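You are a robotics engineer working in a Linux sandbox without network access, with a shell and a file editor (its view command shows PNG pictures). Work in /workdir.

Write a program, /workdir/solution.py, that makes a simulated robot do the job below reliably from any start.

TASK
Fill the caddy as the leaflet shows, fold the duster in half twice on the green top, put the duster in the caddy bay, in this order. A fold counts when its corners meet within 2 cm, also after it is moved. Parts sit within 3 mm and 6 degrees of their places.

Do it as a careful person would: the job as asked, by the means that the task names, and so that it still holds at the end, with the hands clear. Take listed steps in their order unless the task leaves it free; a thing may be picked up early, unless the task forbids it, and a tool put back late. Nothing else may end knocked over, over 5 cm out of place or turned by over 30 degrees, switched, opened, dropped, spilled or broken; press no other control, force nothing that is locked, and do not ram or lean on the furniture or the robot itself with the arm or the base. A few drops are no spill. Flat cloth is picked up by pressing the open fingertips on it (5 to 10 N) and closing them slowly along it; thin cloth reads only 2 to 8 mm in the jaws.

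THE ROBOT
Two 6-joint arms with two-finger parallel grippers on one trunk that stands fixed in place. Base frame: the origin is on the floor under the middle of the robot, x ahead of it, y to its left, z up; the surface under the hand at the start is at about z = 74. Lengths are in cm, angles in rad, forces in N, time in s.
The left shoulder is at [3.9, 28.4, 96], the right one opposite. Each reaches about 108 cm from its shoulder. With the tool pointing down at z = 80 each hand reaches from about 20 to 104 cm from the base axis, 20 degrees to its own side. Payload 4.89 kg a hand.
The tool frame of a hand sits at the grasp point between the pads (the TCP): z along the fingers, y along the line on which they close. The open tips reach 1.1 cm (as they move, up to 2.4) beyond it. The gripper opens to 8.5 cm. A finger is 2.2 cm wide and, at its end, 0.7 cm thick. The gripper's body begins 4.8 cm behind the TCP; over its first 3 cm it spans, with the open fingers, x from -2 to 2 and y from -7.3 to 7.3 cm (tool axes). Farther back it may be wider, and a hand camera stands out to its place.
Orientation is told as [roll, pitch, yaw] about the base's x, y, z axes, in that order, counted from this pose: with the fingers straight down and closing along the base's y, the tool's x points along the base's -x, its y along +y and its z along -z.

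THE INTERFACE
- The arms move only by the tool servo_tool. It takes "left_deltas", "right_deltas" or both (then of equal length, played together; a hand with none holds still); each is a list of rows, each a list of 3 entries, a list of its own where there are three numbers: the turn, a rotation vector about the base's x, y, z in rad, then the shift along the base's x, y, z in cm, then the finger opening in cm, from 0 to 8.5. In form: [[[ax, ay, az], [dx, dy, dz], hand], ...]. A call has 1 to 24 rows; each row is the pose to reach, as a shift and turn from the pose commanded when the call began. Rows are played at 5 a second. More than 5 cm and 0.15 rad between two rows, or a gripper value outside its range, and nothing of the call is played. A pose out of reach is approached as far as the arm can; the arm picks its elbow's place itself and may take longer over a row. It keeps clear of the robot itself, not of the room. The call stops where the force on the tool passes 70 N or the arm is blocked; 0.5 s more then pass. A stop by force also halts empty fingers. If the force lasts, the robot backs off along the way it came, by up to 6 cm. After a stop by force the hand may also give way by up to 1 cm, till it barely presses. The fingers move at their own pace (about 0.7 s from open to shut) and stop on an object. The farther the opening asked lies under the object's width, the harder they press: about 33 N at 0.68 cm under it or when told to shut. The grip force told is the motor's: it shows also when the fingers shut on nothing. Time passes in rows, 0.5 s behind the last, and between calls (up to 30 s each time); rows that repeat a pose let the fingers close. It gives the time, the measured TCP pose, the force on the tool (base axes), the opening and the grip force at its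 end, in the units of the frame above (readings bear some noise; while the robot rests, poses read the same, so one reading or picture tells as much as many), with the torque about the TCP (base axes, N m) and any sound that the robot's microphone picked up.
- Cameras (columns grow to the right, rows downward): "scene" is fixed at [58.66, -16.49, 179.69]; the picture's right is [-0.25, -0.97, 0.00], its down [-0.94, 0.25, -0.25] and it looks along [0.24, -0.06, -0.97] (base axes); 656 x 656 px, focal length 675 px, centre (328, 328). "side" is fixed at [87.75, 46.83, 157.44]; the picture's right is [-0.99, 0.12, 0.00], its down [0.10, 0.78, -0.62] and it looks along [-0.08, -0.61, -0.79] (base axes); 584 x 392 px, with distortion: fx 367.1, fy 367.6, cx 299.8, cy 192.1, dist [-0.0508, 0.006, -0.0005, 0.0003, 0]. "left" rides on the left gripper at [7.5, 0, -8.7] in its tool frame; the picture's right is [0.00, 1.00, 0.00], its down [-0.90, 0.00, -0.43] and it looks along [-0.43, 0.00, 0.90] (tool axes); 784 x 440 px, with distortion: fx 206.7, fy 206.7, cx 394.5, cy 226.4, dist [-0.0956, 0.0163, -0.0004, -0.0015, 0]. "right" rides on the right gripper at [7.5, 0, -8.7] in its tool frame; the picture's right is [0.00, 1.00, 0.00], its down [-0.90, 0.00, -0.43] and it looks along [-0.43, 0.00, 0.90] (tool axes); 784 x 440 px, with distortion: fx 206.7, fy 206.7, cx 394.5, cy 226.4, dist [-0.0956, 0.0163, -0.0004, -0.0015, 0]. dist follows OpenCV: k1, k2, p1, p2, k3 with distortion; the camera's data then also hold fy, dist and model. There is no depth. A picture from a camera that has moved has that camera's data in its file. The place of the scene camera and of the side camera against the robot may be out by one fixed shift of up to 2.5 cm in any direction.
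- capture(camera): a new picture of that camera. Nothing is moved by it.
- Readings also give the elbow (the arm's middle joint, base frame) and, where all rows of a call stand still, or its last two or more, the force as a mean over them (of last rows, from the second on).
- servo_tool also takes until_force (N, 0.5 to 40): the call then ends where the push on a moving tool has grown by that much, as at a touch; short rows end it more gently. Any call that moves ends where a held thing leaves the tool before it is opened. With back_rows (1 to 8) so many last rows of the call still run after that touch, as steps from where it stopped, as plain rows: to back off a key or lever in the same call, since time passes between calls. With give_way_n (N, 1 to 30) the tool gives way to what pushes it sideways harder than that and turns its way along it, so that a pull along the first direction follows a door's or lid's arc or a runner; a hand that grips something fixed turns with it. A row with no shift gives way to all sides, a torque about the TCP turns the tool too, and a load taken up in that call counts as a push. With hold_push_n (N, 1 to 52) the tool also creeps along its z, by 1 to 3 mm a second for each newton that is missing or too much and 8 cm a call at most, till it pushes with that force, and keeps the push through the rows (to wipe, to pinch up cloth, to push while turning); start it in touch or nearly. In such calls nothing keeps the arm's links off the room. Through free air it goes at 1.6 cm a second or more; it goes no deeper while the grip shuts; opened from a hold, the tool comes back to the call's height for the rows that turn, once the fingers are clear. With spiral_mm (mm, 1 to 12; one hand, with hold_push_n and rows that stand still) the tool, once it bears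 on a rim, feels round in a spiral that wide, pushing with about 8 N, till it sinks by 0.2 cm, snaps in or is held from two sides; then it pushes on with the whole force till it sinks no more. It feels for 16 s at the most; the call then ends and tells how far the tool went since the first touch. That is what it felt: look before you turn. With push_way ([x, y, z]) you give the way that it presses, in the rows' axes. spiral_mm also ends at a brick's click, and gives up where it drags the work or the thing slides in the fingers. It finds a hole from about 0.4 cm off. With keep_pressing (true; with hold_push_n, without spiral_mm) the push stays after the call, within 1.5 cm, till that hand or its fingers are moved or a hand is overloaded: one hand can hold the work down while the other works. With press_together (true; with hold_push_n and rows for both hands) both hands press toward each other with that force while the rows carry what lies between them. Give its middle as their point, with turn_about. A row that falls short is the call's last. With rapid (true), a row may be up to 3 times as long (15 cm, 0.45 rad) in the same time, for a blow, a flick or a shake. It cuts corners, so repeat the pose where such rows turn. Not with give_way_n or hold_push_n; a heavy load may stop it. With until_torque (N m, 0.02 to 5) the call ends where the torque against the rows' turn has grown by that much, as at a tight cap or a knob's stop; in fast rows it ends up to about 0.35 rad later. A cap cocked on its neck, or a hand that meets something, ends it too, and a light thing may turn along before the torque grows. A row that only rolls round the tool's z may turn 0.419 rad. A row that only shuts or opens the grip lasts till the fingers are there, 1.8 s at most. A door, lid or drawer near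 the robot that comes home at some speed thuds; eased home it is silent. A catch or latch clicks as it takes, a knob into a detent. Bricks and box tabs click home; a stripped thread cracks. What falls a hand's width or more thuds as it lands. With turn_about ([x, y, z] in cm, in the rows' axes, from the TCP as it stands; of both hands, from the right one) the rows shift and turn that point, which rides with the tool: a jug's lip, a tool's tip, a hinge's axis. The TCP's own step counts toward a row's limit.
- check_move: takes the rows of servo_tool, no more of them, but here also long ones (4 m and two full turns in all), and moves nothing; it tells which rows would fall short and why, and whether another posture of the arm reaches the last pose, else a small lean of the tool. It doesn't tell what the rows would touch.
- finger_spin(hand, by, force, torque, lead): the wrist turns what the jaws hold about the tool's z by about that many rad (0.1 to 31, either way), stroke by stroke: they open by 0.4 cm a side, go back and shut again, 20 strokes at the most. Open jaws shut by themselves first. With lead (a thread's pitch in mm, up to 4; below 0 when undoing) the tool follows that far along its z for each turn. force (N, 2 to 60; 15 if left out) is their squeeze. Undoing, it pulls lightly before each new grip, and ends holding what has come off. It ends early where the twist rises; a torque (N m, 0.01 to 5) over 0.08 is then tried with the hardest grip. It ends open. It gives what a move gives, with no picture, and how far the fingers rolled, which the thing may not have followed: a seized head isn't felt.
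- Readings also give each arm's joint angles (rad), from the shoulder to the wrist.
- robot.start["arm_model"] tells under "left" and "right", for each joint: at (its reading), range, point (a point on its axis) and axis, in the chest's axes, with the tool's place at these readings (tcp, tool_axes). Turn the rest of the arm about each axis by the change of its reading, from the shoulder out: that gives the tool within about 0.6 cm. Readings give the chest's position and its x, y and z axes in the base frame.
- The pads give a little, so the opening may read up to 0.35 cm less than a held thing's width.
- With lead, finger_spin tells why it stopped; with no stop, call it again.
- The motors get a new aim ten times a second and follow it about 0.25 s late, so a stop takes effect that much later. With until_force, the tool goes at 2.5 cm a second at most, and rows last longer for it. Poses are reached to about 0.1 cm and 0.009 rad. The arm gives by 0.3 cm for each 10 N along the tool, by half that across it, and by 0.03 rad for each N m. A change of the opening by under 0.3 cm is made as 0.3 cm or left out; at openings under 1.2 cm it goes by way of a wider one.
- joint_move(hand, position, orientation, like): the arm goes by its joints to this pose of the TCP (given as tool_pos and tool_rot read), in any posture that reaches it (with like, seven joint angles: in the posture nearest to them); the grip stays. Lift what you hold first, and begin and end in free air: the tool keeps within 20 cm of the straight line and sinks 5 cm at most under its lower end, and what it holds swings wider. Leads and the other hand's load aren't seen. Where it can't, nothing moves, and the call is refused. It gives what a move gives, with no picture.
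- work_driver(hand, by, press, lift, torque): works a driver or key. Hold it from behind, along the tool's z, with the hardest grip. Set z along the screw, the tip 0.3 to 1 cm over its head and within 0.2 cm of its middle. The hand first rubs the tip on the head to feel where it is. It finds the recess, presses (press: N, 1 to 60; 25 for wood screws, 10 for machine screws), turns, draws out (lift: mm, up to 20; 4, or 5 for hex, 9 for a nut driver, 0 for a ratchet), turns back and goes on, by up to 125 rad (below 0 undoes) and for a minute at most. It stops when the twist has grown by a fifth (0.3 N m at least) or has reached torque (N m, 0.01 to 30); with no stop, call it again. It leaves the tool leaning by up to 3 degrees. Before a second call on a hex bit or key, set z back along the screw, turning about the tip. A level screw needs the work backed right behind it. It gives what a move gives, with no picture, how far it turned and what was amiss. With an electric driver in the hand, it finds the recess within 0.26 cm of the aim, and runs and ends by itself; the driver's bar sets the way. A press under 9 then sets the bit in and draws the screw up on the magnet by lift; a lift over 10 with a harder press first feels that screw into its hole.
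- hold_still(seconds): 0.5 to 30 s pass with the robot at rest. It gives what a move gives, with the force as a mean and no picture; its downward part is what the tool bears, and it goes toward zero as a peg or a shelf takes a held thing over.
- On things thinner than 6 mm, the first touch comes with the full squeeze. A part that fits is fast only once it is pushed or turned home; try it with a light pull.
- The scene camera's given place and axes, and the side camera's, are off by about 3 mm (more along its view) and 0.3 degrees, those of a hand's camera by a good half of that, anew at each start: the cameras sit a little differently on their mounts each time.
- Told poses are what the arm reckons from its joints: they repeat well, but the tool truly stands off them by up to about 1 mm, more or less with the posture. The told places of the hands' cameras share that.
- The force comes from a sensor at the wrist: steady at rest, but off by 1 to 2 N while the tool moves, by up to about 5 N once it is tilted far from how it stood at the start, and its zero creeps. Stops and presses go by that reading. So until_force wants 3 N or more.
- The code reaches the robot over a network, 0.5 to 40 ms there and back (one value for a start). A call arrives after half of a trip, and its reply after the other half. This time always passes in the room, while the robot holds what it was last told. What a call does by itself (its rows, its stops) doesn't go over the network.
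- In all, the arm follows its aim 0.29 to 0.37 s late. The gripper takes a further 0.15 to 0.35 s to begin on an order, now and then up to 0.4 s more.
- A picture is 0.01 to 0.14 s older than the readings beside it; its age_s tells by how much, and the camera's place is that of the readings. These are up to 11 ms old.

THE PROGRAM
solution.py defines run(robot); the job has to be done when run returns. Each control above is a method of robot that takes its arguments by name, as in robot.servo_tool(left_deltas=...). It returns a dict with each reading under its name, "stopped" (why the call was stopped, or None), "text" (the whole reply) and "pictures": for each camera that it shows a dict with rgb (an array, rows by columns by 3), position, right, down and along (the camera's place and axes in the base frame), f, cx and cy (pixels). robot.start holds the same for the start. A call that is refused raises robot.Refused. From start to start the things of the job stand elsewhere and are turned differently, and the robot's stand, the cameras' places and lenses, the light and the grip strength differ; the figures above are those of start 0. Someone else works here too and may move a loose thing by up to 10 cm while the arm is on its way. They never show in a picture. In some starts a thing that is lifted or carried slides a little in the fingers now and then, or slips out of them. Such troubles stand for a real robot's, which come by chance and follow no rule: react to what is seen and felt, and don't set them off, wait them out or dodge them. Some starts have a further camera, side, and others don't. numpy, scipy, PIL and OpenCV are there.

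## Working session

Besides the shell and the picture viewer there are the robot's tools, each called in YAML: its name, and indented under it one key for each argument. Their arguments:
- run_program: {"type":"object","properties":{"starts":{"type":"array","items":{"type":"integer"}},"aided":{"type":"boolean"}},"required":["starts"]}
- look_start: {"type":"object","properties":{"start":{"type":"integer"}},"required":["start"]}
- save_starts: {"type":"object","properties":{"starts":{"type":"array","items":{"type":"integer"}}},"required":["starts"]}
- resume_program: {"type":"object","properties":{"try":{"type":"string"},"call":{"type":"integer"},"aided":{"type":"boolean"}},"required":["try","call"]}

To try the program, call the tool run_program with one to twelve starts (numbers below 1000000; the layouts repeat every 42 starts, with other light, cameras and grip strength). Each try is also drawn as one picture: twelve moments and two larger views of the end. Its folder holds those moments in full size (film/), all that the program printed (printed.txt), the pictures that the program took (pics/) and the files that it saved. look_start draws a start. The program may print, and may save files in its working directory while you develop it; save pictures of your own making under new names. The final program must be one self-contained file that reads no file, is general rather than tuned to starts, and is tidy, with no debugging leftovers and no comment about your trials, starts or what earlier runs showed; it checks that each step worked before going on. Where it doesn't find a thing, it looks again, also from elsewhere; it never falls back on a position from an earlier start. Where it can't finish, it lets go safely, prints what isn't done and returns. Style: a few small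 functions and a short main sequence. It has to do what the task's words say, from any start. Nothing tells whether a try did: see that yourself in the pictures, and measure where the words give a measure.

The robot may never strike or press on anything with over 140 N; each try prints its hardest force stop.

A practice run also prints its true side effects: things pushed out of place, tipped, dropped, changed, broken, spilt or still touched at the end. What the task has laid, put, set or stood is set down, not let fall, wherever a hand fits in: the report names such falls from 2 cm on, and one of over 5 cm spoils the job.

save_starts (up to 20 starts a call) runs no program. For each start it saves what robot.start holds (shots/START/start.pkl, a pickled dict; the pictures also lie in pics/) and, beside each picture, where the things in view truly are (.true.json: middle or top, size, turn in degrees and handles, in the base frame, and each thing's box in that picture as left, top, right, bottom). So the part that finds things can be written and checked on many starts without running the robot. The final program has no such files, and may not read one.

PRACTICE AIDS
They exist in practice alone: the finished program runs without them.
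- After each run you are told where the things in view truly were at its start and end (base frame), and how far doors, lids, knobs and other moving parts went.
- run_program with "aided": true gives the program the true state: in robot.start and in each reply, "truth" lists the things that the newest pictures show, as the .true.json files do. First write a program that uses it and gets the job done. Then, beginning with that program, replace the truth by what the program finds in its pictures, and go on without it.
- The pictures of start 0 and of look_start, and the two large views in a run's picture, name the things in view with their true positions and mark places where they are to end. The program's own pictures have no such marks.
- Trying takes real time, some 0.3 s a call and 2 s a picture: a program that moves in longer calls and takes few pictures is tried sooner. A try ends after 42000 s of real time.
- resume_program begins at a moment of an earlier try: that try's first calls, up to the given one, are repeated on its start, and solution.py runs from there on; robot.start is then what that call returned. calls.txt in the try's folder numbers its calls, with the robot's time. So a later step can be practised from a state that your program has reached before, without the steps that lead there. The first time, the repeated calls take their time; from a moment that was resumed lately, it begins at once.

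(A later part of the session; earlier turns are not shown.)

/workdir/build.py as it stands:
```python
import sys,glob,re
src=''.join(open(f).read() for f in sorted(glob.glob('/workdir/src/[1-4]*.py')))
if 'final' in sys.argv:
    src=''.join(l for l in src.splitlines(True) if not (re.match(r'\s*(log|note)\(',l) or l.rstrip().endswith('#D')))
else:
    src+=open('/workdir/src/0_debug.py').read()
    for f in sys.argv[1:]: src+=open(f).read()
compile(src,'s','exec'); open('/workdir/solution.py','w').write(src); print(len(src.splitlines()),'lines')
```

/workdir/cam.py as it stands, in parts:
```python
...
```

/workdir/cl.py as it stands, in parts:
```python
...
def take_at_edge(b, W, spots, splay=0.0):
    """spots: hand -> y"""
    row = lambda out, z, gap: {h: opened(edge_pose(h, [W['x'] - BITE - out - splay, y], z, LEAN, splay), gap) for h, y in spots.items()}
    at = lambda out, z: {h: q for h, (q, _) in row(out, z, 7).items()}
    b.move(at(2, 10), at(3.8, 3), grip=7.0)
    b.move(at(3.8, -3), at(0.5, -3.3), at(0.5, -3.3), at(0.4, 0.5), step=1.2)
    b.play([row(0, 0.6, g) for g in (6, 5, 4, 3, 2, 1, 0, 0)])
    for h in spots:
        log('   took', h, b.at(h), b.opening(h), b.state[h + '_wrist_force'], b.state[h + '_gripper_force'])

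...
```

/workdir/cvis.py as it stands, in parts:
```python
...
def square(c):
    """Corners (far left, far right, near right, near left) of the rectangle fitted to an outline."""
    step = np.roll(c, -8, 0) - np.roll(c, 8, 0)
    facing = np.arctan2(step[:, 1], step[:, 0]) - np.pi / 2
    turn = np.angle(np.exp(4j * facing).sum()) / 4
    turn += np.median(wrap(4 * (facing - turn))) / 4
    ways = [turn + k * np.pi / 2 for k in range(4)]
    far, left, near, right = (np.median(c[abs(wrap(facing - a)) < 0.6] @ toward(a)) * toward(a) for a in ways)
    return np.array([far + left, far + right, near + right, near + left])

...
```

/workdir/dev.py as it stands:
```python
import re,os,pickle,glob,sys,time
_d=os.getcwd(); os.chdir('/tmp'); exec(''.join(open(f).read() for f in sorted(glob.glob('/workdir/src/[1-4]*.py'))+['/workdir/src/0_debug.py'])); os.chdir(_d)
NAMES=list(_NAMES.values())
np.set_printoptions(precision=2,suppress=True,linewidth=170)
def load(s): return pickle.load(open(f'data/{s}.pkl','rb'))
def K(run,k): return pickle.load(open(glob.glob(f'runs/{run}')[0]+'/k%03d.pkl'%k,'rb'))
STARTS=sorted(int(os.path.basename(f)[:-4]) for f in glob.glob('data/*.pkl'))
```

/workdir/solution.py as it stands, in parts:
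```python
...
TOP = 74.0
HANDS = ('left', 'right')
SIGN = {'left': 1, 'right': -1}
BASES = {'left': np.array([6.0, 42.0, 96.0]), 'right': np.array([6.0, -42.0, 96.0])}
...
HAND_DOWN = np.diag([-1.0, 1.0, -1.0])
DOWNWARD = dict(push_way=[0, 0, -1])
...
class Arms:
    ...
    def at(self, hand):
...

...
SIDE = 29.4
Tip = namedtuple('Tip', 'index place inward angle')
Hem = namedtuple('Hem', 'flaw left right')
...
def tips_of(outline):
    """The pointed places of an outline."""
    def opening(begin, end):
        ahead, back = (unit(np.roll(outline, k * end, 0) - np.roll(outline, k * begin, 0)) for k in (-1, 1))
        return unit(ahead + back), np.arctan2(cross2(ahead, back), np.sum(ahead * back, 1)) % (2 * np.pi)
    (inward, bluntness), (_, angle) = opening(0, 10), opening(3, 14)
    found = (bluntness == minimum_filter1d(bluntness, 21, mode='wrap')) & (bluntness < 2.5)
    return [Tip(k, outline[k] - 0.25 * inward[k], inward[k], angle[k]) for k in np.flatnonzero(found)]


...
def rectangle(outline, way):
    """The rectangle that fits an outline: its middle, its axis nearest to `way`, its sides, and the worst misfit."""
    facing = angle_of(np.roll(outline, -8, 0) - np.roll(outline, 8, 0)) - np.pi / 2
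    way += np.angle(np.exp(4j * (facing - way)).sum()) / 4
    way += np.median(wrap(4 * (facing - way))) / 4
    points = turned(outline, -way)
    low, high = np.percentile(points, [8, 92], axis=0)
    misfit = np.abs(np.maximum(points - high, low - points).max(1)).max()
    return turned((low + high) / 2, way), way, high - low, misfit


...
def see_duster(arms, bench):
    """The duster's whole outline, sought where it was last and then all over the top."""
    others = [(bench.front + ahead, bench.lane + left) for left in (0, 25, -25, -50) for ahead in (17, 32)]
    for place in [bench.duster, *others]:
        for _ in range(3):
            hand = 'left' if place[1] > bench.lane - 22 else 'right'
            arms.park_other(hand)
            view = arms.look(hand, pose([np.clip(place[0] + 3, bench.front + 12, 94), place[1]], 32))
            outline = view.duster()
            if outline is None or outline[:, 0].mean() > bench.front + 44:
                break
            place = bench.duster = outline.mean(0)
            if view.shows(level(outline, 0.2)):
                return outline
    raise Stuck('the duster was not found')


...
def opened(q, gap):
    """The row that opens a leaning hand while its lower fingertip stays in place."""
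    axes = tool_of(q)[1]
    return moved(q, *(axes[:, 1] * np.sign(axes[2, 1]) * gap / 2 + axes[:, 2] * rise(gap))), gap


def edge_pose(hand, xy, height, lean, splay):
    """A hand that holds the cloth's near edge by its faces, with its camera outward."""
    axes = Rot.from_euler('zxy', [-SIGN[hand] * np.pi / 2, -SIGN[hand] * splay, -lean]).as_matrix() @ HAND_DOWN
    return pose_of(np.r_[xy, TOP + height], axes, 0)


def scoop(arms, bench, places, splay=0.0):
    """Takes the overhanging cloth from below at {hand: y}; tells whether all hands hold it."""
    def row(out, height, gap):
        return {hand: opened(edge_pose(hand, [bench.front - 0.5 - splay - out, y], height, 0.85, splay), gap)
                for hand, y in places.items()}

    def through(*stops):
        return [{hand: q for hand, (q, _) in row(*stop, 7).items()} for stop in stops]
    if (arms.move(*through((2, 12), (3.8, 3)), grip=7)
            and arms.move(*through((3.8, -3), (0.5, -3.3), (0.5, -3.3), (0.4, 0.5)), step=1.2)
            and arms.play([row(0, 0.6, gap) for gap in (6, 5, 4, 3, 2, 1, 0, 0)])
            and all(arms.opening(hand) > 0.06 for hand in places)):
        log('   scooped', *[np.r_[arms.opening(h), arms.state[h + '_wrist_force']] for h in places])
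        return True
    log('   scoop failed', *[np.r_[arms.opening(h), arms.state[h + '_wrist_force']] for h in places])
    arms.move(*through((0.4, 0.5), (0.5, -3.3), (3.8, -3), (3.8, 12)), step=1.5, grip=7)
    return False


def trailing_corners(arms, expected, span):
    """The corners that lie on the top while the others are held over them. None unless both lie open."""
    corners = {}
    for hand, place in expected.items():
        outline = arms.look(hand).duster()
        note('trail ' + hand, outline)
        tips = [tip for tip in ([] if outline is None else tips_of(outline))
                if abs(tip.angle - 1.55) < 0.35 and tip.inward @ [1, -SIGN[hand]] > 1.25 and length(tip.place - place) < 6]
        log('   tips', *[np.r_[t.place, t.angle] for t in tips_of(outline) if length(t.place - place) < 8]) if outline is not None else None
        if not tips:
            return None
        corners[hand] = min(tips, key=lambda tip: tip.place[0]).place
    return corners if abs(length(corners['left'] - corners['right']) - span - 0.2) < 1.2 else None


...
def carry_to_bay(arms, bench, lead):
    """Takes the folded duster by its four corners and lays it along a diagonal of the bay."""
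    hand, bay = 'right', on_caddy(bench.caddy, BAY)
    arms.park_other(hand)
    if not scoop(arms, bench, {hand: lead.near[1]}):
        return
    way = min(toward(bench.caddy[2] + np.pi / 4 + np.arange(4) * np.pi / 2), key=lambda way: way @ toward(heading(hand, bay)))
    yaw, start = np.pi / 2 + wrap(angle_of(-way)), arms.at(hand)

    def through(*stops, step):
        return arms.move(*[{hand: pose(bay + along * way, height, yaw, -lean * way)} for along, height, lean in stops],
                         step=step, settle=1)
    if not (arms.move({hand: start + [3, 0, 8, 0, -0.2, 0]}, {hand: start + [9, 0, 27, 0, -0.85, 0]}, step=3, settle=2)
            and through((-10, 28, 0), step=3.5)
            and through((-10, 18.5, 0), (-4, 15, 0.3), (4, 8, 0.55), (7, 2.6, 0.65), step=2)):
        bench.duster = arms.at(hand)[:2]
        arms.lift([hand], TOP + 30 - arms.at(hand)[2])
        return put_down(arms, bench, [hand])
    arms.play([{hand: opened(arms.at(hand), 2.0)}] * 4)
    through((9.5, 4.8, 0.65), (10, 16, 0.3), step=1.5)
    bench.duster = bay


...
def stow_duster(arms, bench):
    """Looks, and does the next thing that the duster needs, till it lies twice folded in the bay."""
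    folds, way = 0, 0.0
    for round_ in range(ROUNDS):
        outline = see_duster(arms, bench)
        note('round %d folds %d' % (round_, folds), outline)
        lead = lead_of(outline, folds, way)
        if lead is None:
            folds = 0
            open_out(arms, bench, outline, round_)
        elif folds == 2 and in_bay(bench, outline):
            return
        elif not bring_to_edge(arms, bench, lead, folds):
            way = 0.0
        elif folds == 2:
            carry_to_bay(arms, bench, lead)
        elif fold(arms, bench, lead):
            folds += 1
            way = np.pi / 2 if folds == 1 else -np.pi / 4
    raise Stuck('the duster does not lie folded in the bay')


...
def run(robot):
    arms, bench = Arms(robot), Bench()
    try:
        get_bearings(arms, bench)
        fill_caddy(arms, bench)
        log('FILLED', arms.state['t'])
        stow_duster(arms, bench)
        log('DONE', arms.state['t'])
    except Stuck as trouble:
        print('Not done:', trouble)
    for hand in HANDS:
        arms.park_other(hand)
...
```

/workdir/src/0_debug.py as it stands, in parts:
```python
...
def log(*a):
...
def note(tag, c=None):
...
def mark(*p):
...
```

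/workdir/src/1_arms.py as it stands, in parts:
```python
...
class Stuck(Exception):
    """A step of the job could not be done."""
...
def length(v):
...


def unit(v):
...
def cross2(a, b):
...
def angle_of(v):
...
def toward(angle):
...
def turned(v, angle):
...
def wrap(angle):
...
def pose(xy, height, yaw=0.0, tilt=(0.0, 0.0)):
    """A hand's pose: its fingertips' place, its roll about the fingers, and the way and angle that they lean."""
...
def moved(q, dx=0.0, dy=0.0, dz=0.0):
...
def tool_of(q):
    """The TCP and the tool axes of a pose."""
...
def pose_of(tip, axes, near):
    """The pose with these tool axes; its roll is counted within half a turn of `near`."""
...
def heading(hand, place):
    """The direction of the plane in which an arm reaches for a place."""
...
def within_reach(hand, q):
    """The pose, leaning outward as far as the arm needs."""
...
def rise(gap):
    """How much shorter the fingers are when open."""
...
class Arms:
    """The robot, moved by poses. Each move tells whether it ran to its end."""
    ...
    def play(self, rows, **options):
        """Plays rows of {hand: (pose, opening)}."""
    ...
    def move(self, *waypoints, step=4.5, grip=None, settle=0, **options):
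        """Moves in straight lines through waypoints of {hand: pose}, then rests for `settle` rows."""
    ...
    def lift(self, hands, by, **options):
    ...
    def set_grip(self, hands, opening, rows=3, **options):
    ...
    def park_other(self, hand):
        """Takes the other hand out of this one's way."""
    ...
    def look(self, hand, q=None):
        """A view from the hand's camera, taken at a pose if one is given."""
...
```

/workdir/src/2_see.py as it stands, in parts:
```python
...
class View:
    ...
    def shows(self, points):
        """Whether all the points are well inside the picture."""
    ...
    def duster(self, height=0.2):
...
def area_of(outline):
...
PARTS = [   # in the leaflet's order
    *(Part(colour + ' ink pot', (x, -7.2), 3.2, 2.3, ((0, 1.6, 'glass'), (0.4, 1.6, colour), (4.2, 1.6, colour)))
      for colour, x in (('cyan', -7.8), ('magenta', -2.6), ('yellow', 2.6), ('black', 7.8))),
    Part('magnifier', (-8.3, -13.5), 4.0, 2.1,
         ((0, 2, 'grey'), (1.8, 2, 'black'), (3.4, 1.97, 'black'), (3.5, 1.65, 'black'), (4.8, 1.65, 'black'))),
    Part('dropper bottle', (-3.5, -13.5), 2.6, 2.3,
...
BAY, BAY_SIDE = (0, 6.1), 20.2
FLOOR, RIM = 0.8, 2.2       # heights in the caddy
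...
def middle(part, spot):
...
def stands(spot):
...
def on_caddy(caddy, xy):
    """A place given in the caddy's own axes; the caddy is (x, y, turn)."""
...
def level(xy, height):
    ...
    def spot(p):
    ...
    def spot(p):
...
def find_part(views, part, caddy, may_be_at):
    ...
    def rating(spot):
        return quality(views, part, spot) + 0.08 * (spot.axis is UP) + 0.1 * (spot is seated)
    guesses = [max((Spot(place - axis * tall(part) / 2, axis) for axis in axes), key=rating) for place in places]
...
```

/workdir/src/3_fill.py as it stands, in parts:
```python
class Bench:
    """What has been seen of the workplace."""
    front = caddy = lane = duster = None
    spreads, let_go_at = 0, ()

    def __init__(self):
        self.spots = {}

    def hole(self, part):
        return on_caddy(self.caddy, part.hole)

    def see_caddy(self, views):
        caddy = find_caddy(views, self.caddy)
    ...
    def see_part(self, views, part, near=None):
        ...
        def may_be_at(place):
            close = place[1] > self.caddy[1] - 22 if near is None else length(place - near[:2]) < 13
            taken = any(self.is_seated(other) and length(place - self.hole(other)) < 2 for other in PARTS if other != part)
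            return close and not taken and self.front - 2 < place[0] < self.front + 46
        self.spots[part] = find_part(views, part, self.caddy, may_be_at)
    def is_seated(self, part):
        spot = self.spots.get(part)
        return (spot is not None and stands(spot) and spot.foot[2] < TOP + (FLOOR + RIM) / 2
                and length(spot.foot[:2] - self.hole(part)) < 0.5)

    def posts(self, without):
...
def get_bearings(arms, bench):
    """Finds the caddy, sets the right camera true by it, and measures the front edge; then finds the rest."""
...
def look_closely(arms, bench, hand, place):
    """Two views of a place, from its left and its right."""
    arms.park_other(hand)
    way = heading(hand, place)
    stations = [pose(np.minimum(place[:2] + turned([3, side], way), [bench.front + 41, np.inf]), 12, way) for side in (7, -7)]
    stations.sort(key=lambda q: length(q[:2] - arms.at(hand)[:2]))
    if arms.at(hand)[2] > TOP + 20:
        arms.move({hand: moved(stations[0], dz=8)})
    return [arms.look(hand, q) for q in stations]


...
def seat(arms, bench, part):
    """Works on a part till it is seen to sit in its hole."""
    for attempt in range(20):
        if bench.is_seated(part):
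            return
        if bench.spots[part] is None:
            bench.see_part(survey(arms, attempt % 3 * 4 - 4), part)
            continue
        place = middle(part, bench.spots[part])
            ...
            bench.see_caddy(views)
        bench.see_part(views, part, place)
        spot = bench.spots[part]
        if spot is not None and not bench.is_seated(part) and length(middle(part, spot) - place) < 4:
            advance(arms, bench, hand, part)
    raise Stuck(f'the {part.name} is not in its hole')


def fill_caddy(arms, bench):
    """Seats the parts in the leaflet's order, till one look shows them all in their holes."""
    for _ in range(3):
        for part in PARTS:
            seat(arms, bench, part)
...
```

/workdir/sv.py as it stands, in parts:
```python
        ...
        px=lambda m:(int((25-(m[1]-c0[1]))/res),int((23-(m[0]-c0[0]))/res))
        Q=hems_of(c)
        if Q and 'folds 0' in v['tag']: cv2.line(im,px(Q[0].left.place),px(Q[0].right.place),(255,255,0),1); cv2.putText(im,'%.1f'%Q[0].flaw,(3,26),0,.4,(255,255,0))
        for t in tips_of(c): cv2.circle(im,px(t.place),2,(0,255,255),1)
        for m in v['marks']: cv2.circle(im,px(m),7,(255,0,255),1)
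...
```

```bash
cd /workdir && python - <<'E'
s=open('src/2_see.py').read()
s=s.replace("0.1 * (spot is seated)","0.07 * (spot is seated)")
open('src/2_see.py','w').write(s)
s=open('src/3_fill.py').read()
s=s.replace('''        return (spot is not None and stands(spot) and spot.foot[2] < TOP + (FLOOR + RIM) / 2
                and length(spot.foot[:2] - self.hole(part)) < 0.5)
''','''        return spot is not None and spot.foot[2] == TOP + FLOOR
''')
s=s.replace("self.front + 46","self.front + 47").replace("bench.front + 41","bench.front + 42").replace("    spreads, let_go_at = 0, ()\n","")
s=s.replace('''    for attempt in range(20):
        if bench.is_seated(part):
            return
        if bench.spots''','''    for attempt in range(20):
        if bench.spots''')
s=s.replace('''        spot = bench.spots[part]
        if spot is not None and not bench.is_seated(part) and length(middle(part, spot) - place) < 4:
''','''        if bench.is_seated(part):
            return
        if bench.spots[part] is not None and length(middle(part, bench.spots[part]) - place) < 4:
''')
a=s.index("def fill_caddy")
s=s[:a]+'''def fill_caddy(arms, bench):
    for part in PARTS:
        seat(arms, bench, part)
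'''
open('src/3_fill.py','w').write(s)
E
cat > src/4_duster.py <<'E'

# ---------------------------------------------------------------- the duster's shape

SIDE = 29.4
Tip = namedtuple('Tip', 'place inward angle')
# The side or corner to be taken next: its middle, the direction into the cloth, its length, and whether to fold by it.
Lead = namedtuple('Lead', 'near way span whole')


def tips_of(outline):
    """The pointed places of an outline."""
    def opening(begin, end):
        ahead, back = (unit(np.roll(outline, k * end, 0) - np.roll(outline, k * begin, 0)) for k in (-1, 1))
        return unit(ahead + back), np.arctan2(cross2(ahead, back), np.sum(ahead * back, 1)) % (2 * np.pi)
    (inward, bluntness), (_, angle) = opening(0, 10), opening(3, 14)
    found = (bluntness == minimum_filter1d(bluntness, 21, mode='wrap')) & (bluntness < 2.5)
    return [Tip(outline[k] - 0.25 * inward[k], inward[k], angle[k]) for k in np.flatnonzero(found)]


def sides_of(outline):
    """Leads between two tips that no other part of the outline stands out beyond, each with how promising it is."""
    sides = []
    for left, right in permutations(tips_of(outline), 2):
        span, way = length(left.place - right.place), wrap(angle_of(left.place - right.place) - np.pi / 2)
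        if 15 < span < 45 and np.min((outline - left.place) @ toward(way)) > -2:
            flaw = 0.5 * abs(span - SIDE) + 2 * sum(max(abs(tip.angle - 1.55) - 0.1, 0) for tip in (left, right))
            whole = flaw < 0.9 and area_of(outline) > 0.6 * SIDE ** 2
            sides.append((4 * whole - flaw, Lead((left.place + right.place) / 2, way, span, whole)))
    return sides


def rectangle(outline, way):
    """The rectangle that fits an outline: its middle, its axis nearest to `way`, its sides, and the worst misfit."""
    facing = angle_of(np.roll(outline, -8, 0) - np.roll(outline, 8, 0)) - np.pi / 2
    way += np.angle(np.exp(4j * (facing - way)).sum()) / 4
    way += np.median(wrap(4 * (facing - way))) / 4
    points = turned(outline, -way)
    low, high = np.percentile(points, [8, 92], axis=0)
    misfit = np.abs(np.maximum(points - high, low - points).max(1)).max()
    return turned((low + high) / 2, way), way, high - low, misfit


def lead_of(outline, folds, way, loyalty):
    """The lead of a duster with so many neat folds, sought the closer to `way` the greater the loyalty. None if it has none."""
    if folds == 0:
        return max(sides_of(outline), key=lambda side: side[0] - loyalty * abs(wrap(side[1].way - way)) ** 2, default=(0, None))[1]
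    diagonal = np.pi / 4 * (folds - 1)
    centre, way, sides, misfit = rectangle(outline, way - diagonal)
    log('   rectangle', centre, way, sides, misfit)
    if misfit > 1.5 or np.any(abs(sides - [SIDE / folds, SIDE / 2]) > [1.4 / folds ** 0.5, 0.9]):
        return None
    if folds == 1:
        return Lead(centre - toward(way) * sides[0] / 2, way, sides[1], True)
    return Lead(centre - turned(sides / 2, way), way + diagonal, 0, True)


def deep_inside(outline, wish):
    """The place nearest to `wish` that has room for two fingertips on the cloth."""
    places = outline.mean(0) + list(product(range(-15, 16), repeat=2))
    depths = [cv2.pointPolygonTest(np.float32(outline[::4]), tuple(place), True) for place in places]
    return places[np.argmax(np.minimum(depths, 6.5) - 0.1 * length(places - wish))]


def see_duster(arms, bench):
    """The duster's whole outline, sought where it was last and then all over the top."""
    others = [(bench.front + ahead, bench.lane + left) for left in (0, 25, -25, -50) for ahead in (17, 32)]
    for place in [bench.duster, *others]:
        for _ in range(3):
            hand = 'left' if place[1] > bench.lane - 22 else 'right'
            arms.park_other(hand)
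            view = arms.look(hand, pose([np.clip(place[0] + 3, bench.front + 12, 94), place[1]], 32))
            outline = view.duster()
            if outline is None or outline[:, 0].mean() > bench.front + 44:
                break
            place = bench.duster = outline.mean(0)
            if view.shows(level(outline, 0.2)):
                return outline
    raise Stuck('the duster was not found')


# ---------------------------------------------------------------- handling the duster

OVERHANG = (1.8, 1.9, 3.2)      # as seen from above, after 0, 1 and 2 folds
INSET = 1.7                     # from a corner to the middle of the fingers that hold it


def pinch(arms, hand, place, gap):
    """Presses the open fingertips on the cloth and shuts them slowly; tells whether they hold it."""
    q = within_reach(hand, pose(place, -0.8, heading(hand, place)))
    arms.park_other(hand)
    arms.move({hand: moved(q, dz=16)}, {hand: moved(q, dz=9)}, grip=gap)
    arms.move({hand: q}, step=0.45, until_force=4)
    arms.set_grip([hand], gap, 2, hold_push_n=7, **DOWNWARD)
    arms.play([{hand: (arms.at(hand), now)} for now in (*np.linspace(gap, 0, 7), 0)], hold_push_n=7, **DOWNWARD)
    log('   pinch', arms.at(hand), arms.opening(hand))
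    return arms.opening(hand) > 0.08


def trail(arms, bench, outline):
    """Lets the duster hang from a tip and lays it down anew, drawn out along the lane."""
    centre = outline.mean(0)
    tip = max(tips_of(outline), key=lambda tip: length(tip.place - centre) - 4 * tip.angle, default=Tip(centre, 0, 0))
    hand = min(HANDS, key=lambda hand: length(tip.place - BASES[hand][:2]))
    mark(tip.place)  #D
    if any(pinch(arms, hand, tip.place + 0.75 * gap * tip.inward, gap) for gap in (4.5, 6.5)) and arms.lift([hand], 30, step=3):
        stops = [([bench.front + 18, bench.lane + SIGN[hand] * out], height) for out, height in ((-14, 38), (-4, 26), (16, 2))]
        arms.move(*[{hand: pose(xy, height, heading(hand, stops[0][0]))} for xy, height in stops], step=3.5)
        bench.duster = np.array([bench.front + 18, bench.lane])
    arms.set_grip([hand], 3.5)
    arms.lift([hand], 14)


def slide(arms, bench, start, way, end):
    """Presses two fingertips on the cloth and slides it to `end`, turning its direction `way` straight ahead."""
    hand, gap = 'left', 8.0
    yaw = heading(hand, start) + way / 2
    yaw += wrap(2 * (way + np.pi / 2 - yaw)) / 2
    arms.park_other(hand)
    arms.move(*[{hand: pose(start, height - rise(gap), yaw)} for height in (12, 5)], grip=gap)
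    arms.move({hand: pose(start, -0.3 - rise(gap), yaw)}, step=0.6, until_force=3)
    arms.set_grip([hand], gap, hold_push_n=6, **DOWNWARD)
    for place in (end + [4, 0], end):
        arms.move({hand: pose(place, arms.at(hand)[2] - TOP, yaw - way)}, step=1.2, hold_push_n=6, **DOWNWARD)
    arms.lift([hand], 10)


def bring_to_edge(arms, bench, outline, lead, folds):
    """Slides the duster till its lead overhangs the front edge; gives the lead as it then lies, or None."""
    for _ in range(5):
        big_turn = abs(wrap(lead.way)) > 0.3
        goal = np.array([bench.front + (4 if big_turn else -OVERHANG[folds]), bench.lane])
        start = deep_inside(outline, outline.mean(0) if big_turn else lead.near + 7.5 * toward(lead.way))
        end = np.maximum(goal + turned(start - lead.near, -lead.way), [bench.front + 2.5, -np.inf])
        slide(arms, bench, start, wrap(lead.way), end)
        bench.duster = goal + [14, 0]
        outline = see_duster(arms, bench)
        lead = lead_of(outline, folds, 0.0, 30)
        log('   slid', *(lead or ()))
        if lead is None or abs(lead.near[0] + OVERHANG[folds] - bench.front) + abs(lead.way) * max(lead.span, 10) / 2 < 0.9:
            note('edge', outline)
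            return lead
    return None


def opened(q, gap):
    """The row that opens a leaning hand while its lower fingertip stays in place."""
    axes = tool_of(q)[1]
    return moved(q, *(axes[:, 1] * np.sign(axes[2, 1]) * gap / 2 + axes[:, 2] * rise(gap))), gap


def edge_pose(hand, xy, height, lean, splay):
    """A hand that holds the cloth's near edge by its faces, with its camera outward."""
    axes = Rot.from_euler('zxy', [-SIGN[hand] * np.pi / 2, -SIGN[hand] * splay, -lean]).as_matrix() @ HAND_DOWN
    return pose_of(np.r_[xy, TOP + height], axes, 0)


def scoop(arms, bench, places, splay=0.0):
    """Takes the overhanging cloth from below at {hand: y}; tells whether all hands hold it."""
    def row(out, height, gap):
        return {hand: opened(edge_pose(hand, [bench.front + 0.3 - splay - out, y], height, 0.85, splay), gap)
                for hand, y in places.items()}

    def through(*stops):
        return [{hand: q for hand, (q, _) in row(*stop, 7).items()} for stop in stops]
    if (arms.move(*through((2, 12), (3.8, 3)), grip=7)
            and arms.move(*through((3.8, -3), (0.55, -3.3), (0.55, -3.3), (0.5, 0.5)), step=1.2)
            and arms.play([row(0, 0.6, gap) for gap in (6, 5, 4, 3, 2, 1, 0, 0)])
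            and all(arms.opening(hand) > 0.06 for hand in places)):
        log('   scooped', *[np.r_[arms.opening(h), arms.state[h + '_wrist_force']] for h in places])
        return True
    log('   scoop failed', *[np.r_[arms.opening(h), arms.state[h + '_wrist_force']] for h in places])
    arms.move(*through((0.5, 0.5), (0.55, -3.3), (3.8, -3), (3.8, 12)), step=1.5, grip=7)
    return False


class Hold:
    """Both hands on the two ends of a lead. Each hand's home is where it would lay its end on the duster's near edge."""

    def __init__(self, arms, bench, lead):
        self.arms, self.splay = arms, 0.25 if lead.span < 22 else 0.0
        ends = {hand: lead.near + turned([0, SIGN[hand] * lead.span / 2], lead.way) for hand in HANDS}
        self.offsets = {hand: np.array([bench.front + 1.6 - self.splay - ends[hand][0], -SIGN[hand] * INSET]) for hand in HANDS}
        self.aim_at({hand: [bench.front + 5, ends[hand][1]] for hand in HANDS})
        self.holds = (scoop(arms, bench, {hand: home[1] for hand, home in self.homes.items()}, self.splay)
                      and (self.glide((-4, 10, 0.8), (1, 24, 0.2)) or True))

    def aim_at(self, corners):
        self.corners = corners
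        self.homes = {hand: corners[hand] + self.offsets[hand] for hand in HANDS}

    def glide(self, *stops, step=3.0, **options):
        """Moves through stops: how far ahead of home, height, lean."""
        return self.arms.move(*[{hand: edge_pose(hand, home + [ahead, 0], height, lean, self.splay)
                                 for hand, home in self.homes.items()} for ahead, height, lean in stops], step=step, settle=1, **options)

    def stretch(self):
        """Draws the hands apart till the cloth is taut, or as wide as a side."""
        centre = np.mean(list(self.homes.values()), 0)
        if length(self.homes['left'] - centre) < 12:
            self.homes = {hand: centre + [0, SIGN[hand] * 13] for hand in HANDS}
            self.glide((1, 24, 0.2), step=0.25, until_force=4)
            self.homes = {hand: np.r_[centre[0], self.arms.at(hand)[1] - SIGN[hand] * 0.3] for hand in HANDS}
            log('   stretched', self.homes['left'][1] - self.homes['right'][1], [self.arms.opening(h) for h in HANDS])

    def lay_out(self):
        """Lets the duster hang before the front edge and draws it over the edge onto the top."""
        return (self.glide((-2, 30.5, 0)) and self.glide((-11, 30.5, 0))
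                and self.glide((-11, 20, 0), (6, 12, -0.2), (22, 7, -0.2)))

    def release(self):
        arms = self.arms
        arms.play([{hand: opened(arms.at(hand), 2.4) for hand in HANDS}] * 4)
        arms.move(*[{hand: moved(arms.at(hand), 0, SIGN[hand] * out, up) for hand in HANDS}
                    for out, up in ((3.5, 0), (4.5, 4), (5, 12))], step=1.2)

    def lay_flat(self):
        for _ in range(2):
            if self.glide((24, 7, -0.2), (31, 1.2, -0.4)):
                break
        self.release()


def trailing_corners(arms, expected, span):
    """The corners that lie on the top while the others are held over them. None unless both lie open."""
    corners = {}
    for hand, place in expected.items():
        outline = arms.look(hand).duster()
        note('trail ' + hand, outline)
        tips = [tip for tip in ([] if outline is None else tips_of(outline))
                if abs(tip.angle - 1.55) < 0.35 and tip.inward @ [1, -SIGN[hand]] > 1.25 and length(tip.place - place) < 6]
        log('   tips', *[np.r_[t.place, t.angle] for t in tips_of(outline) if length(t.place - place) < 8]) if outline is not None else None
        if not tips:
            return None
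        corners[hand] = min(tips, key=lambda tip: tip.place[0]).place
    return corners if abs(length(corners['left'] - corners['right']) - span - 0.2) < 1.2 else None


def fold(arms, bench, lead):
    """Lays the duster out by its lead. If that is a whole side and the opposite corners come open, folds it onto them."""
    def arc(angle, lean):
        return 12 * (1 + np.cos(angle)), 1 + 10.8 * np.sin(angle), lean
    hold = Hold(arms, bench, lead)
    if not hold.holds:
        return False
    bench.duster = np.array([bench.front + 18, bench.lane])
    hold.stretch() if not lead.whole else None
    for _ in range(2):
        if not (hold.lay_out() and lead.whole and hold.glide(arc(1.2, -0.1), arc(1.57, 0), arc(1.9, 0.2))):
            break
        corners = trailing_corners(arms, hold.corners, lead.span)
        if corners:
            hold.aim_at(corners)
            if not hold.glide(arc(2.4, 0.5), arc(2.75, 0.65), arc(np.pi, 0.75), step=2):
                break
            hold.release()
            return True
    hold.lay_flat()
    return False


def carry_to_bay(arms, bench, lead):
    """Takes the folded duster by its four corners and lays it along a diagonal of the bay."""
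    hand, bay = 'right', on_caddy(bench.caddy, BAY)
    arms.park_other(hand)
    if not scoop(arms, bench, {hand: lead.near[1]}):
        return
    way = min(toward(bench.caddy[2] + np.pi / 4 + np.arange(4) * np.pi / 2), key=lambda way: way @ toward(heading(hand, bay)))
    yaw, start = np.pi / 2 + wrap(angle_of(-way)), arms.at(hand)

    def through(*stops, step):
        return arms.move(*[{hand: pose(bay + along * way, height, yaw, -lean * way)} for along, height, lean in stops],
                         step=step, settle=1)
    if (arms.move({hand: start + [3, 0, 8, 0, -0.2, 0]}, {hand: start + [9, 0, 27, 0, -0.85, 0]}, step=3, settle=2)
            and through((-10, 28, 0), step=3.5)):
        through((-10, 18.5, 0), (-4, 15, 0.3), (4, 8, 0.55), (7, 2.6, 0.65), step=2)
    bench.duster = arms.at(hand)[:2]
    arms.play([{hand: opened(arms.at(hand), 2.0)}] * 4)
    q = arms.at(hand)
    arms.move({hand: moved(q, *2.5 * way, 2.2)}, {hand: moved(q, *3 * way, 14)}, step=1.5)


def in_bay(bench, outline):
    return np.abs(turned(outline - on_caddy(bench.caddy, BAY), -bench.caddy[2])).max() < BAY_SIDE / 2 + 0.5


def stow_duster(arms, bench):
    """Looks, and does the next thing that the duster needs, till it lies twice folded in the bay."""
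    folds, way, best, stale = 0, 0.0, 0, 0
    for round_ in range(ROUNDS):
        outline = see_duster(arms, bench)
        note('round %d folds %d' % (round_, folds), outline)
        lead = lead_of(outline, folds, way, 0.8)
        mark(*[lead.near + turned([0, k * lead.span / 2], lead.way) for k in (-1, 1)]) if lead else None  #D
        if folds and lead is None:
            folds, way = 0, 0.0
            continue
        if folds == 2 and in_bay(bench, outline):
            return
        best, stale = (area_of(outline), 0) if folds or area_of(outline) > best + 30 else (best, stale + 1)
        if lead is None or (stale > 2 and not lead.whole):
            trail(arms, bench, outline)
            best = 0
            continue
        lead, way = bring_to_edge(arms, bench, outline, lead, folds), 0.0
        if lead is None:
            continue
        if folds == 2:
            carry_to_bay(arms, bench, lead)
        elif fold(arms, bench, lead):
            folds += 1
            way = np.pi / 2 if folds == 1 else -np.pi / 4
    raise Stuck('the duster does not lie folded in the bay')


ROUNDS = 12


def run(robot):
    arms, bench = Arms(robot), Bench()
    try:
        get_bearings(arms, bench)
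        fill_caddy(arms, bench)
        log('FILLED', arms.state['t'])
        stow_duster(arms, bench)
        log('DONE', arms.state['t'])
        fill_caddy(arms, bench)
    except Stuck as trouble:
        print('Not done:', trouble)
    for hand in HANDS:
        arms.park_other(hand)
E
python - <<'E'
s=open('/workdir/sv.py').read()
a=s.index("        Q=hems_of"); b=s.index("        for t in tips_of")
s=s[:a]+"        cv2.putText(im,'%d'%area_of(c),(3,26),0,.4,(255,255,0))\n"+s[b:]
open('/workdir/sv.py','w').write(s)
E
python build.py
```

```text
1014 lines
```

run_program:
  starts: [6,18,0,3]
  aided: true

```text
start 6: the program ran to its end; ended at 1363 s after 738 calls; force stops 0; side effects: proof cloth on the floor; picture: runs/034_start6/film.png
truly, at the start (base frame, cm): caddy middle [72.4, -32.6, 75.1], turned 178.0 degrees; cyan ink pot middle [84.9, 3.5, 76.1], turned -32.0 degrees; magenta ink pot middle [75.4, -8.6, 76.1], turned 79.0 degrees; yellow ink pot middle [61.7, 8.7, 76.1], turned -135.0 degrees; black ink pot middle [57.2, -2.5, 76.1], turned 173.0 degrees; stand magnifier middle [70.8, 2.4, 76.4], turned -96.0 degrees; dropper bottle middle [92.8, -16.3, 77.5], turned -34.0 degrees; small dabber middle [69.3, 13.7, 76.6], turned -75.0 degrees; round proof stamp middle [84.5, 11.2, 76.5], turned -95.0 degrees; marking crayon middle [88.4, -3.8, 76.3], turned -116.0 degrees; duster middle [69.0, 43.5, 75.9], its own corners [[72.8, 42.4, 74.1], [76.6, 39.2, 76.4], [66.3, 50.0, 74.1], [68.5, 53.0, 74.1]], 23% lying open; green top top [87.0, 10.0, 74.0], turned -90.0 degrees; caddy bay top [72.1, -38.7, 74.8], turned 178.0 degrees
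truly, at the end (base frame, cm): caddy middle [75.5, -39.8, 75.1], turned 158.0 degrees; cyan ink pot middle [85.5, -36.0, 76.9], turned -71.0 degrees; magenta ink pot middle [80.7, -34.1, 76.9], turned 45.0 degrees; yellow ink pot middle [75.8, -32.2, 76.9], turned 178.0 degrees; black ink pot middle [71.0, -30.2, 76.9], turned 131.0 degrees; stand magnifier middle [88.3, -30.4, 77.2], turned -119.0 degrees; dropper bottle middle [83.8, -28.6, 78.3], turned -50.0 degrees; small dabber middle [80.3, -27.2, 77.4], turned -109.0 degrees; round proof stamp middle [72.7, -24.2, 77.3], turned -121.0 degrees; marking crayon middle [77.0, -25.8, 77.1], turned -142.0 degrees; duster middle [52.1, 3.7, 1.1], its own corners [[49.7, -7.5, 1.5], [49.0, -9.0, 0.1], [58.6, 17.9, 0.1], [54.1, 14.8, 0.2]], 32% lying open; green top top [87.0, 10.0, 74.0], turned -90.0 degrees; caddy bay top [73.3, -45.5, 74.8], turned 158.0 degrees
Not done: the duster does not lie folded in the bay

start 18: the program ran to its end; ended at 1401 s after 824 calls; force stops 0; side effects: proof cloth on the floor; picture: runs/034_start18/film.png
truly, at the start (base frame, cm): caddy middle [91.0, -37.5, 75.1], turned -175.0 degrees; cyan ink pot middle [68.6, -16.4, 76.1], turned 66.0 degrees; magenta ink pot middle [79.6, 7.5, 76.1], turned -118.0 degrees; yellow ink pot middle [79.2, -3.8, 76.1], turned 61.0 degrees; black ink pot middle [70.6, -25.2, 76.1], turned -110.0 degrees; stand magnifier middle [85.5, -5.5, 76.4], turned -72.0 degrees; dropper bottle middle [89.7, -14.4, 77.5], turned -82.0 degrees; small dabber middle [71.2, -11.0, 76.6], turned 116.0 degrees; round proof stamp middle [98.9, -13.4, 76.5], turned 129.0 degrees; marking crayon middle [104.8, -9.8, 76.3],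 turned 101.0 degrees; duster middle [85.6, 31.9, 76.4], its own corners [[88.1, 32.6, 74.1], [94.3, 28.8, 75.0], [77.6, 33.7, 74.1], [84.2, 43.0, 74.1]], 23% lying open; green top top [97.0, -5.0, 74.0], turned -90.0 degrees; caddy bay top [91.5, -43.6, 74.8], turned -175.0 degrees
truly, at the end (base frame, cm): caddy middle [91.1, -37.9, 75.1], turned -175.0 degrees; cyan ink pot middle [98.3, -30.0, 76.9], turned 54.0 degrees; magenta ink pot middle [93.1, -30.4, 76.9], turned -144.0 degrees; yellow ink pot middle [88.0, -31.0, 76.9], turned 46.0 degrees; black ink pot middle [82.7, -31.3, 76.9], turned -110.0 degrees; stand magnifier middle [98.2, -23.7, 77.2], turned -84.0 degrees; dropper bottle middle [93.5, -24.2, 78.3], turned -88.0 degrees; small dabber middle [89.7, -24.5, 77.4], turned 104.0 degrees; round proof stamp middle [81.6, -25.0, 77.3], turned 122.0 degrees; marking crayon middle [86.1, -24.8, 77.1], turned 93.0 degrees; duster middle [58.2, 1.6, 1.3], its own corners [[65.3, 10.3, 1.7], [47.8, 6.9, 0.1], [58.3, 12.0, 1.5], [65.4, -4.8, 0.1]], 29% lying open; green top top [97.0, -5.0, 74.0], turned -90.0 degrees; caddy bay top [91.6, -43.9, 74.8], turned -175.0 degrees
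Not done: the duster does not lie folded in the bay

start 0: the program ran to its end; ended at 1376 s after 703 calls; force stops 0; side effects: none; picture: runs/034_start0/film.png
truly, at the start (base frame, cm): caddy middle [77.9, -45.5, 75.1], turned -86.0 degrees; cyan ink pot middle [97.7, -29.6, 76.1], turned 54.0 degrees; magenta ink pot middle [85.0, -1.4, 76.1], turned 132.0 degrees; yellow ink pot middle [60.7, -23.7, 76.1], turned 58.0 degrees; black ink pot middle [81.3, -26.5, 76.1], turned -58.0 degrees; stand magnifier middle [88.0, -23.9, 76.4], turned -112.0 degrees; dropper bottle middle [80.1, -12.9, 77.5], turned 50.0 degrees; small dabber middle [74.4, -28.1, 76.6], turned 177.0 degrees; round proof stamp middle [95.8, -13.8, 76.5], turned 153.0 degrees; marking crayon middle [66.9, -20.8, 76.3], turned -87.0 degrees; duster middle [71.7, 15.1, 76.1], its own corners [[75.6, 16.7, 74.1], [82.2, 12.2, 75.6], [64.4, 18.3, 74.1], [70.7, 24.4, 74.1]], 24% lying open; green top top [92.0, -15.0, 74.0], turned -90.0 degrees; caddy bay top [84.0, -45.1, 74.8], turned -86.0 degrees
truly, at the end (base frame, cm): caddy middle [78.3, -44.9, 75.1], turned -84.0 degrees; cyan ink pot middle [70.4, -38.0, 76.9], turned 47.0 degrees; magenta ink pot middle [70.9, -43.1, 76.9], turned 72.0 degrees; yellow ink pot middle [71.4, -48.2, 76.9], turned 12.0 degrees; black ink pot middle [71.9, -53.4, 76.9], turned -101.0 degrees; stand magnifier middle [64.1, -38.0, 77.2], turned -123.0 degrees; dropper bottle middle [64.6, -42.7, 78.3], turned -25.0 degrees; small dabber middle [65.0, -46.6, 77.4], turned 110.0 degrees; round proof stamp middle [65.8, -54.6, 77.3], turned 111.0 degrees; marking crayon middle [65.3, -50.2, 77.1], turned -164.0 degrees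; duster middle [83.4, -43.2, 75.2], its own corners [[76.9, -37.3, 75.4], [76.0, -37.2, 75.2], [75.6, -37.3, 75.1], [75.6, -37.2, 74.9]], 27% lying open; green top top [92.0, -15.0, 74.0], turned -90.0 degrees; caddy bay top [84.4, -44.3, 74.8], turned -84.0 degrees
Not done: the duster does not lie folded in the bay

start 3: the program ran to its end; ended at 885 s after 448 calls; force stops 0; side effects: none; picture: runs/034_start3/film.png
truly, at the start (base frame, cm): caddy middle [69.7, -47.9, 75.1], turned -19.0 degrees; cyan ink pot middle [59.1, -18.7, 76.1], turned 114.0 degrees; magenta ink pot middle [82.0, -20.7, 76.1], turned -39.0 degrees; yellow ink pot middle [93.8, -21.1, 76.1], turned 140.0 degrees; black ink pot middle [74.7, -6.1, 76.1], turned -171.0 degrees; stand magnifier middle [88.6, -11.8, 76.4], turned -46.0 degrees; dropper bottle middle [74.3, -24.2, 77.5], turned -104.0 degrees; small dabber middle [91.2, 3.5, 76.6], turned 156.0 degrees; round proof stamp middle [75.9, -12.8, 76.5], turned 55.0 degrees; marking crayon middle [81.8, -2.2, 76.3], turned -101.0 degrees; duster middle [74.3, 26.0, 76.5], its own corners [[75.6, 24.2, 74.1], [79.0, 20.9, 74.4], [67.4, 31.7, 74.1], [75.9, 37.6, 74.1]], 20% lying open; green top top [87.0, -10.0, 74.0], turned -90.0 degrees; caddy bay top [71.6, -42.1, 74.8], turned -19.0 degrees
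truly, at the end (base frame, cm): caddy middle [69.7, -47.9, 75.1], turned -19.0 degrees; cyan ink pot middle [60.1, -52.2, 76.9], turned 78.0 degrees; magenta ink pot middle [64.9, -53.8, 76.9], turned -69.0 degrees; yellow ink pot middle [69.9, -55.6, 76.9], turned 111.0 degrees; black ink pot middle [74.7, -57.1, 76.9], turned 137.0 degrees; stand magnifier middle [57.6, -58.0, 77.2], turned -89.0 degrees; dropper bottle middle [62.1, -59.5, 78.3], turned -137.0 degrees; small dabber middle [65.7, -60.7, 77.4], turned 116.0 degrees; round proof stamp middle [73.3, -63.3, 77.3], turned 14.0 degrees; marking crayon middle [69.0, -61.8, 77.1], turned -148.0 degrees; duster middle [70.3, -42.7, 75.1], its own corners [[61.9, -46.5, 75.9], [61.8, -46.9, 75.2], [61.8, -47.1, 75.1], [61.6, -47.0, 74.9]], 27% lying open; green top top [87.0, -10.0, 74.0], turned -90.0 degrees; caddy bay top [71.6, -42.1, 74.8], turned -19.0 degrees
Not done: the duster does not lie folded in the bay
```

```bash
cd /workdir && SEL=round N=12 RES=0.4 python sv.py runs/034_*; for s in 6 18; do echo == $s; sed -n '/FILLED/,$p' runs/034_start$s/log.txt | grep -v 'slid\|^edge\|tips\|^trail' | cut -c1-100 | awk '/^round/{printf "\n%s %s %s %s",$1,$2,$4,$NF; next}{printf " |%s",$0}' | tr -s ' ' | cut -c1-260| head -10; done
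```

```text
(460, 1500, 3)
== 6
 |FILLED 309.0
round 0 0 0. | pinch [64.15, 49.38, 74.52, 0.35, 0.01, 0.0] 0.79
round 1 0 0.38 | stopped in row 3 (left hand): the held thing left the tool; the comman | stopped in row 3 (left hand): the held thing left the tool; the comman
round 2 0 0 | SHORT [74.75, -50.04, 77.91, -2.37, 0.0, 0.0, 72.5, -15.54, 97.15, -0.99, 0.0, -0.0] | SHORT [74.75, -50.04, 72.61, -2.37, 0.0, 0.0, 72.26, -17.68, 95.24, -1.09, 0.01, -0.02] | SHORT [70.32, 5.65, 94.47, -1.57, -0.0, 0.0, 70.34, 5.56, 88.87, -1.5
round 3 0 0.32 | SHORT [74.58, -50.2, 77.91, -0.05, 0.0, 0.0, 72.42, -15.8, 97.02, -0.02, 0.0, -0.0] | SHORT [74.58, -50.2, 72.61, -0.05, 0.0, 0.0, 72.16, -17.95, 95.11, -0.03, 0.02, -0.02] | SHORT [60.84, 6.67, 94.27, -1.57, 0.0, 0.0, 60.79, 6.62, 87.95, -1.5
round 4 0 0.32 | SHORT [74.67, -50.23, 77.91, -0.05, 0.0, 0.0, 72.43, -15.65, 97.21, -0.02, 0.0, -0.01] | SHORT [74.67, -50.23, 72.61, -0.05, 0.0, 0.0, 72.21, -17.73, 95.25, -0.03, 0.01, -0.02] | SHORT [60.75, 6.57, 94.41, -1.57, 0.0, 0.0, 60.78, 6.57, 88.08, 
round 5 0 0.32 | pinch [75.51, -31.49, 75.18, -0.04, -0.0, 0.0] 0.0 | pinch [77.03, -31.26, 75.36, -0.04, 0.0, -0.0] 0.0
round 6 0 0.32 | SHORT [74.96, -50.51, 77.91, -0.04, 0.0, 0.0, 72.52, -15.76, 97.13, -0.01, 0.01, -0.0] | SHORT [74.96, -50.51, 72.61, -0.04, 0.0, 0.0, 72.27, -17.46, 95.46, -0.01, 0.01, -0.01] | SHORT [60.65, 6.6, 94.65, -1.57, 0.0, -0.0, 60.7, 6.6, 88.28, -1
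round 7 0 0.32 | SHORT [78.79, -50.64, 77.91, -0.05, 0.0, 0.0, 73.84, -13.78, 97.85, -0.02, 0.01, -0.0] | SHORT [78.79, -50.64, 72.61, -0.05, 0.0, 0.0, 73.79, -15.48, 96.24, -0.02, 0.02, -0.01] | SHORT [60.63, 2.77, 95.48, -1.57, 0.0, 0.0, 60.58, 2.76, 90.13, 
round 8 0 0.32 | SHORT [82.57, -39.53, 77.91, -0.04, 0.0, 0.0, 73.78, -17.75, 85.44, -0.03, 0.0, 0.0] | SHORT [82.57, -39.53, 72.61, -0.04, 0.0, 0.0, 74.24, -19.27, 84.37, -0.03, 0.01, -0.01] | SHORT [70.31, 19.03, 83.62, 1.57, 0.0, 0.0, 70.33, 19.0, 74.2, 1.5
== 18
 |FILLED 315.5
round 0 0 0. | stopped in row 3 (left hand): the held thing left the tool; the comman | scooped [0.23, 3.0, 1.3, 5.2] [0.17, 0.3, -1.5, -0.5] | stretched 25.47 [0.2, 0.17]
round 1 0 0
round 2 0 0.29 | SHORT [101.43, -48.06, 77.91, -1.48, 0.0, 0.0, 79.8, -9.22, 91.45, -0.91, 0.0, -0.0] | SHORT [101.43, -48.06, 72.61, -1.48, 0.0, -0.0, 80.19, -10.62, 90.29, -0.94, 0.03, -0.02] | SHORT [70.91, 8.93, 89.63, 1.57, 0.0, 0.0, 70.96, 8.88, 85.47, 1
round 3 0 0.29 | SHORT [102.06, -43.48, 77.91, -0.93, 0.0, 0.0, 80.99, -7.78, 91.13, -0.58, 0.01, -0.0] | SHORT [102.06, -43.48, 72.61, -0.93, -0.0, 0.0, 81.41, -9.15, 90.01, -0.6, 0.03, -0.02] | SHORT [92.09, -54.62, 77.91, -2.44, 0.0, 0.0, 82.82, -1.06, 103.
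round 4 0 0.29 | pinch [84.14, -34.0, 78.84, -0.07, 0.0, 0.0] 0.0 | pinch [85.57, -33.97, 78.19, -0.06, -0.01, -0.0] 0.0
round 5 0 0.29 | SHORT [101.16, -43.43, 77.91, -0.89, 0.0, 0.0, 80.65, -8.18, 91.12, -0.56, 0.0, -0.0] | SHORT [101.16, -43.43, 72.61, -0.89, 0.0, 0.0, 81.06, -9.56, 89.92, -0.58, 0.02, -0.02] | SHORT [92.25, -54.62, 77.91, -1.99, 0.0, 0.0, 82.83, -0.73, 104.1
round 6 0 0.29 | SHORT [102.1, -47.52, 77.91, -0.93, 0.0, 0.0, 80.12, -8.77, 91.46, -0.56, 0.01, 0.0] | SHORT [102.1, -47.52, 72.61, -0.93, 0.0, 0.0, 80.55, -10.15, 90.27, -0.58, 0.03, -0.02] | SHORT [91.37, -54.63, 77.91, -1.99, 0.0, 0.0, 82.72, -0.77, 104.14
round 7 0 0.29 | SHORT [101.14, -43.3, 77.91, -0.89, 0.0, 0.0, 80.66, -8.09, 91.15, -0.57, 0.01, -0.0] | SHORT [101.14, -43.3, 72.61, -0.89, 0.0, 0.0, 81.13, -9.55, 89.87, -0.58, 0.03, -0.02] | SHORT [92.18, -54.83, 77.91, -2.45, 0.0, 0.0, 82.77, -0.84, 104.03
round 8 0 0.29 | pinch [83.51, -34.14, 78.53, -0.08, 0.0, -0.01] 0.0 | pinch [85.13, -33.95, 76.78, -0.06, -0.0, 0.0] 0.0
```

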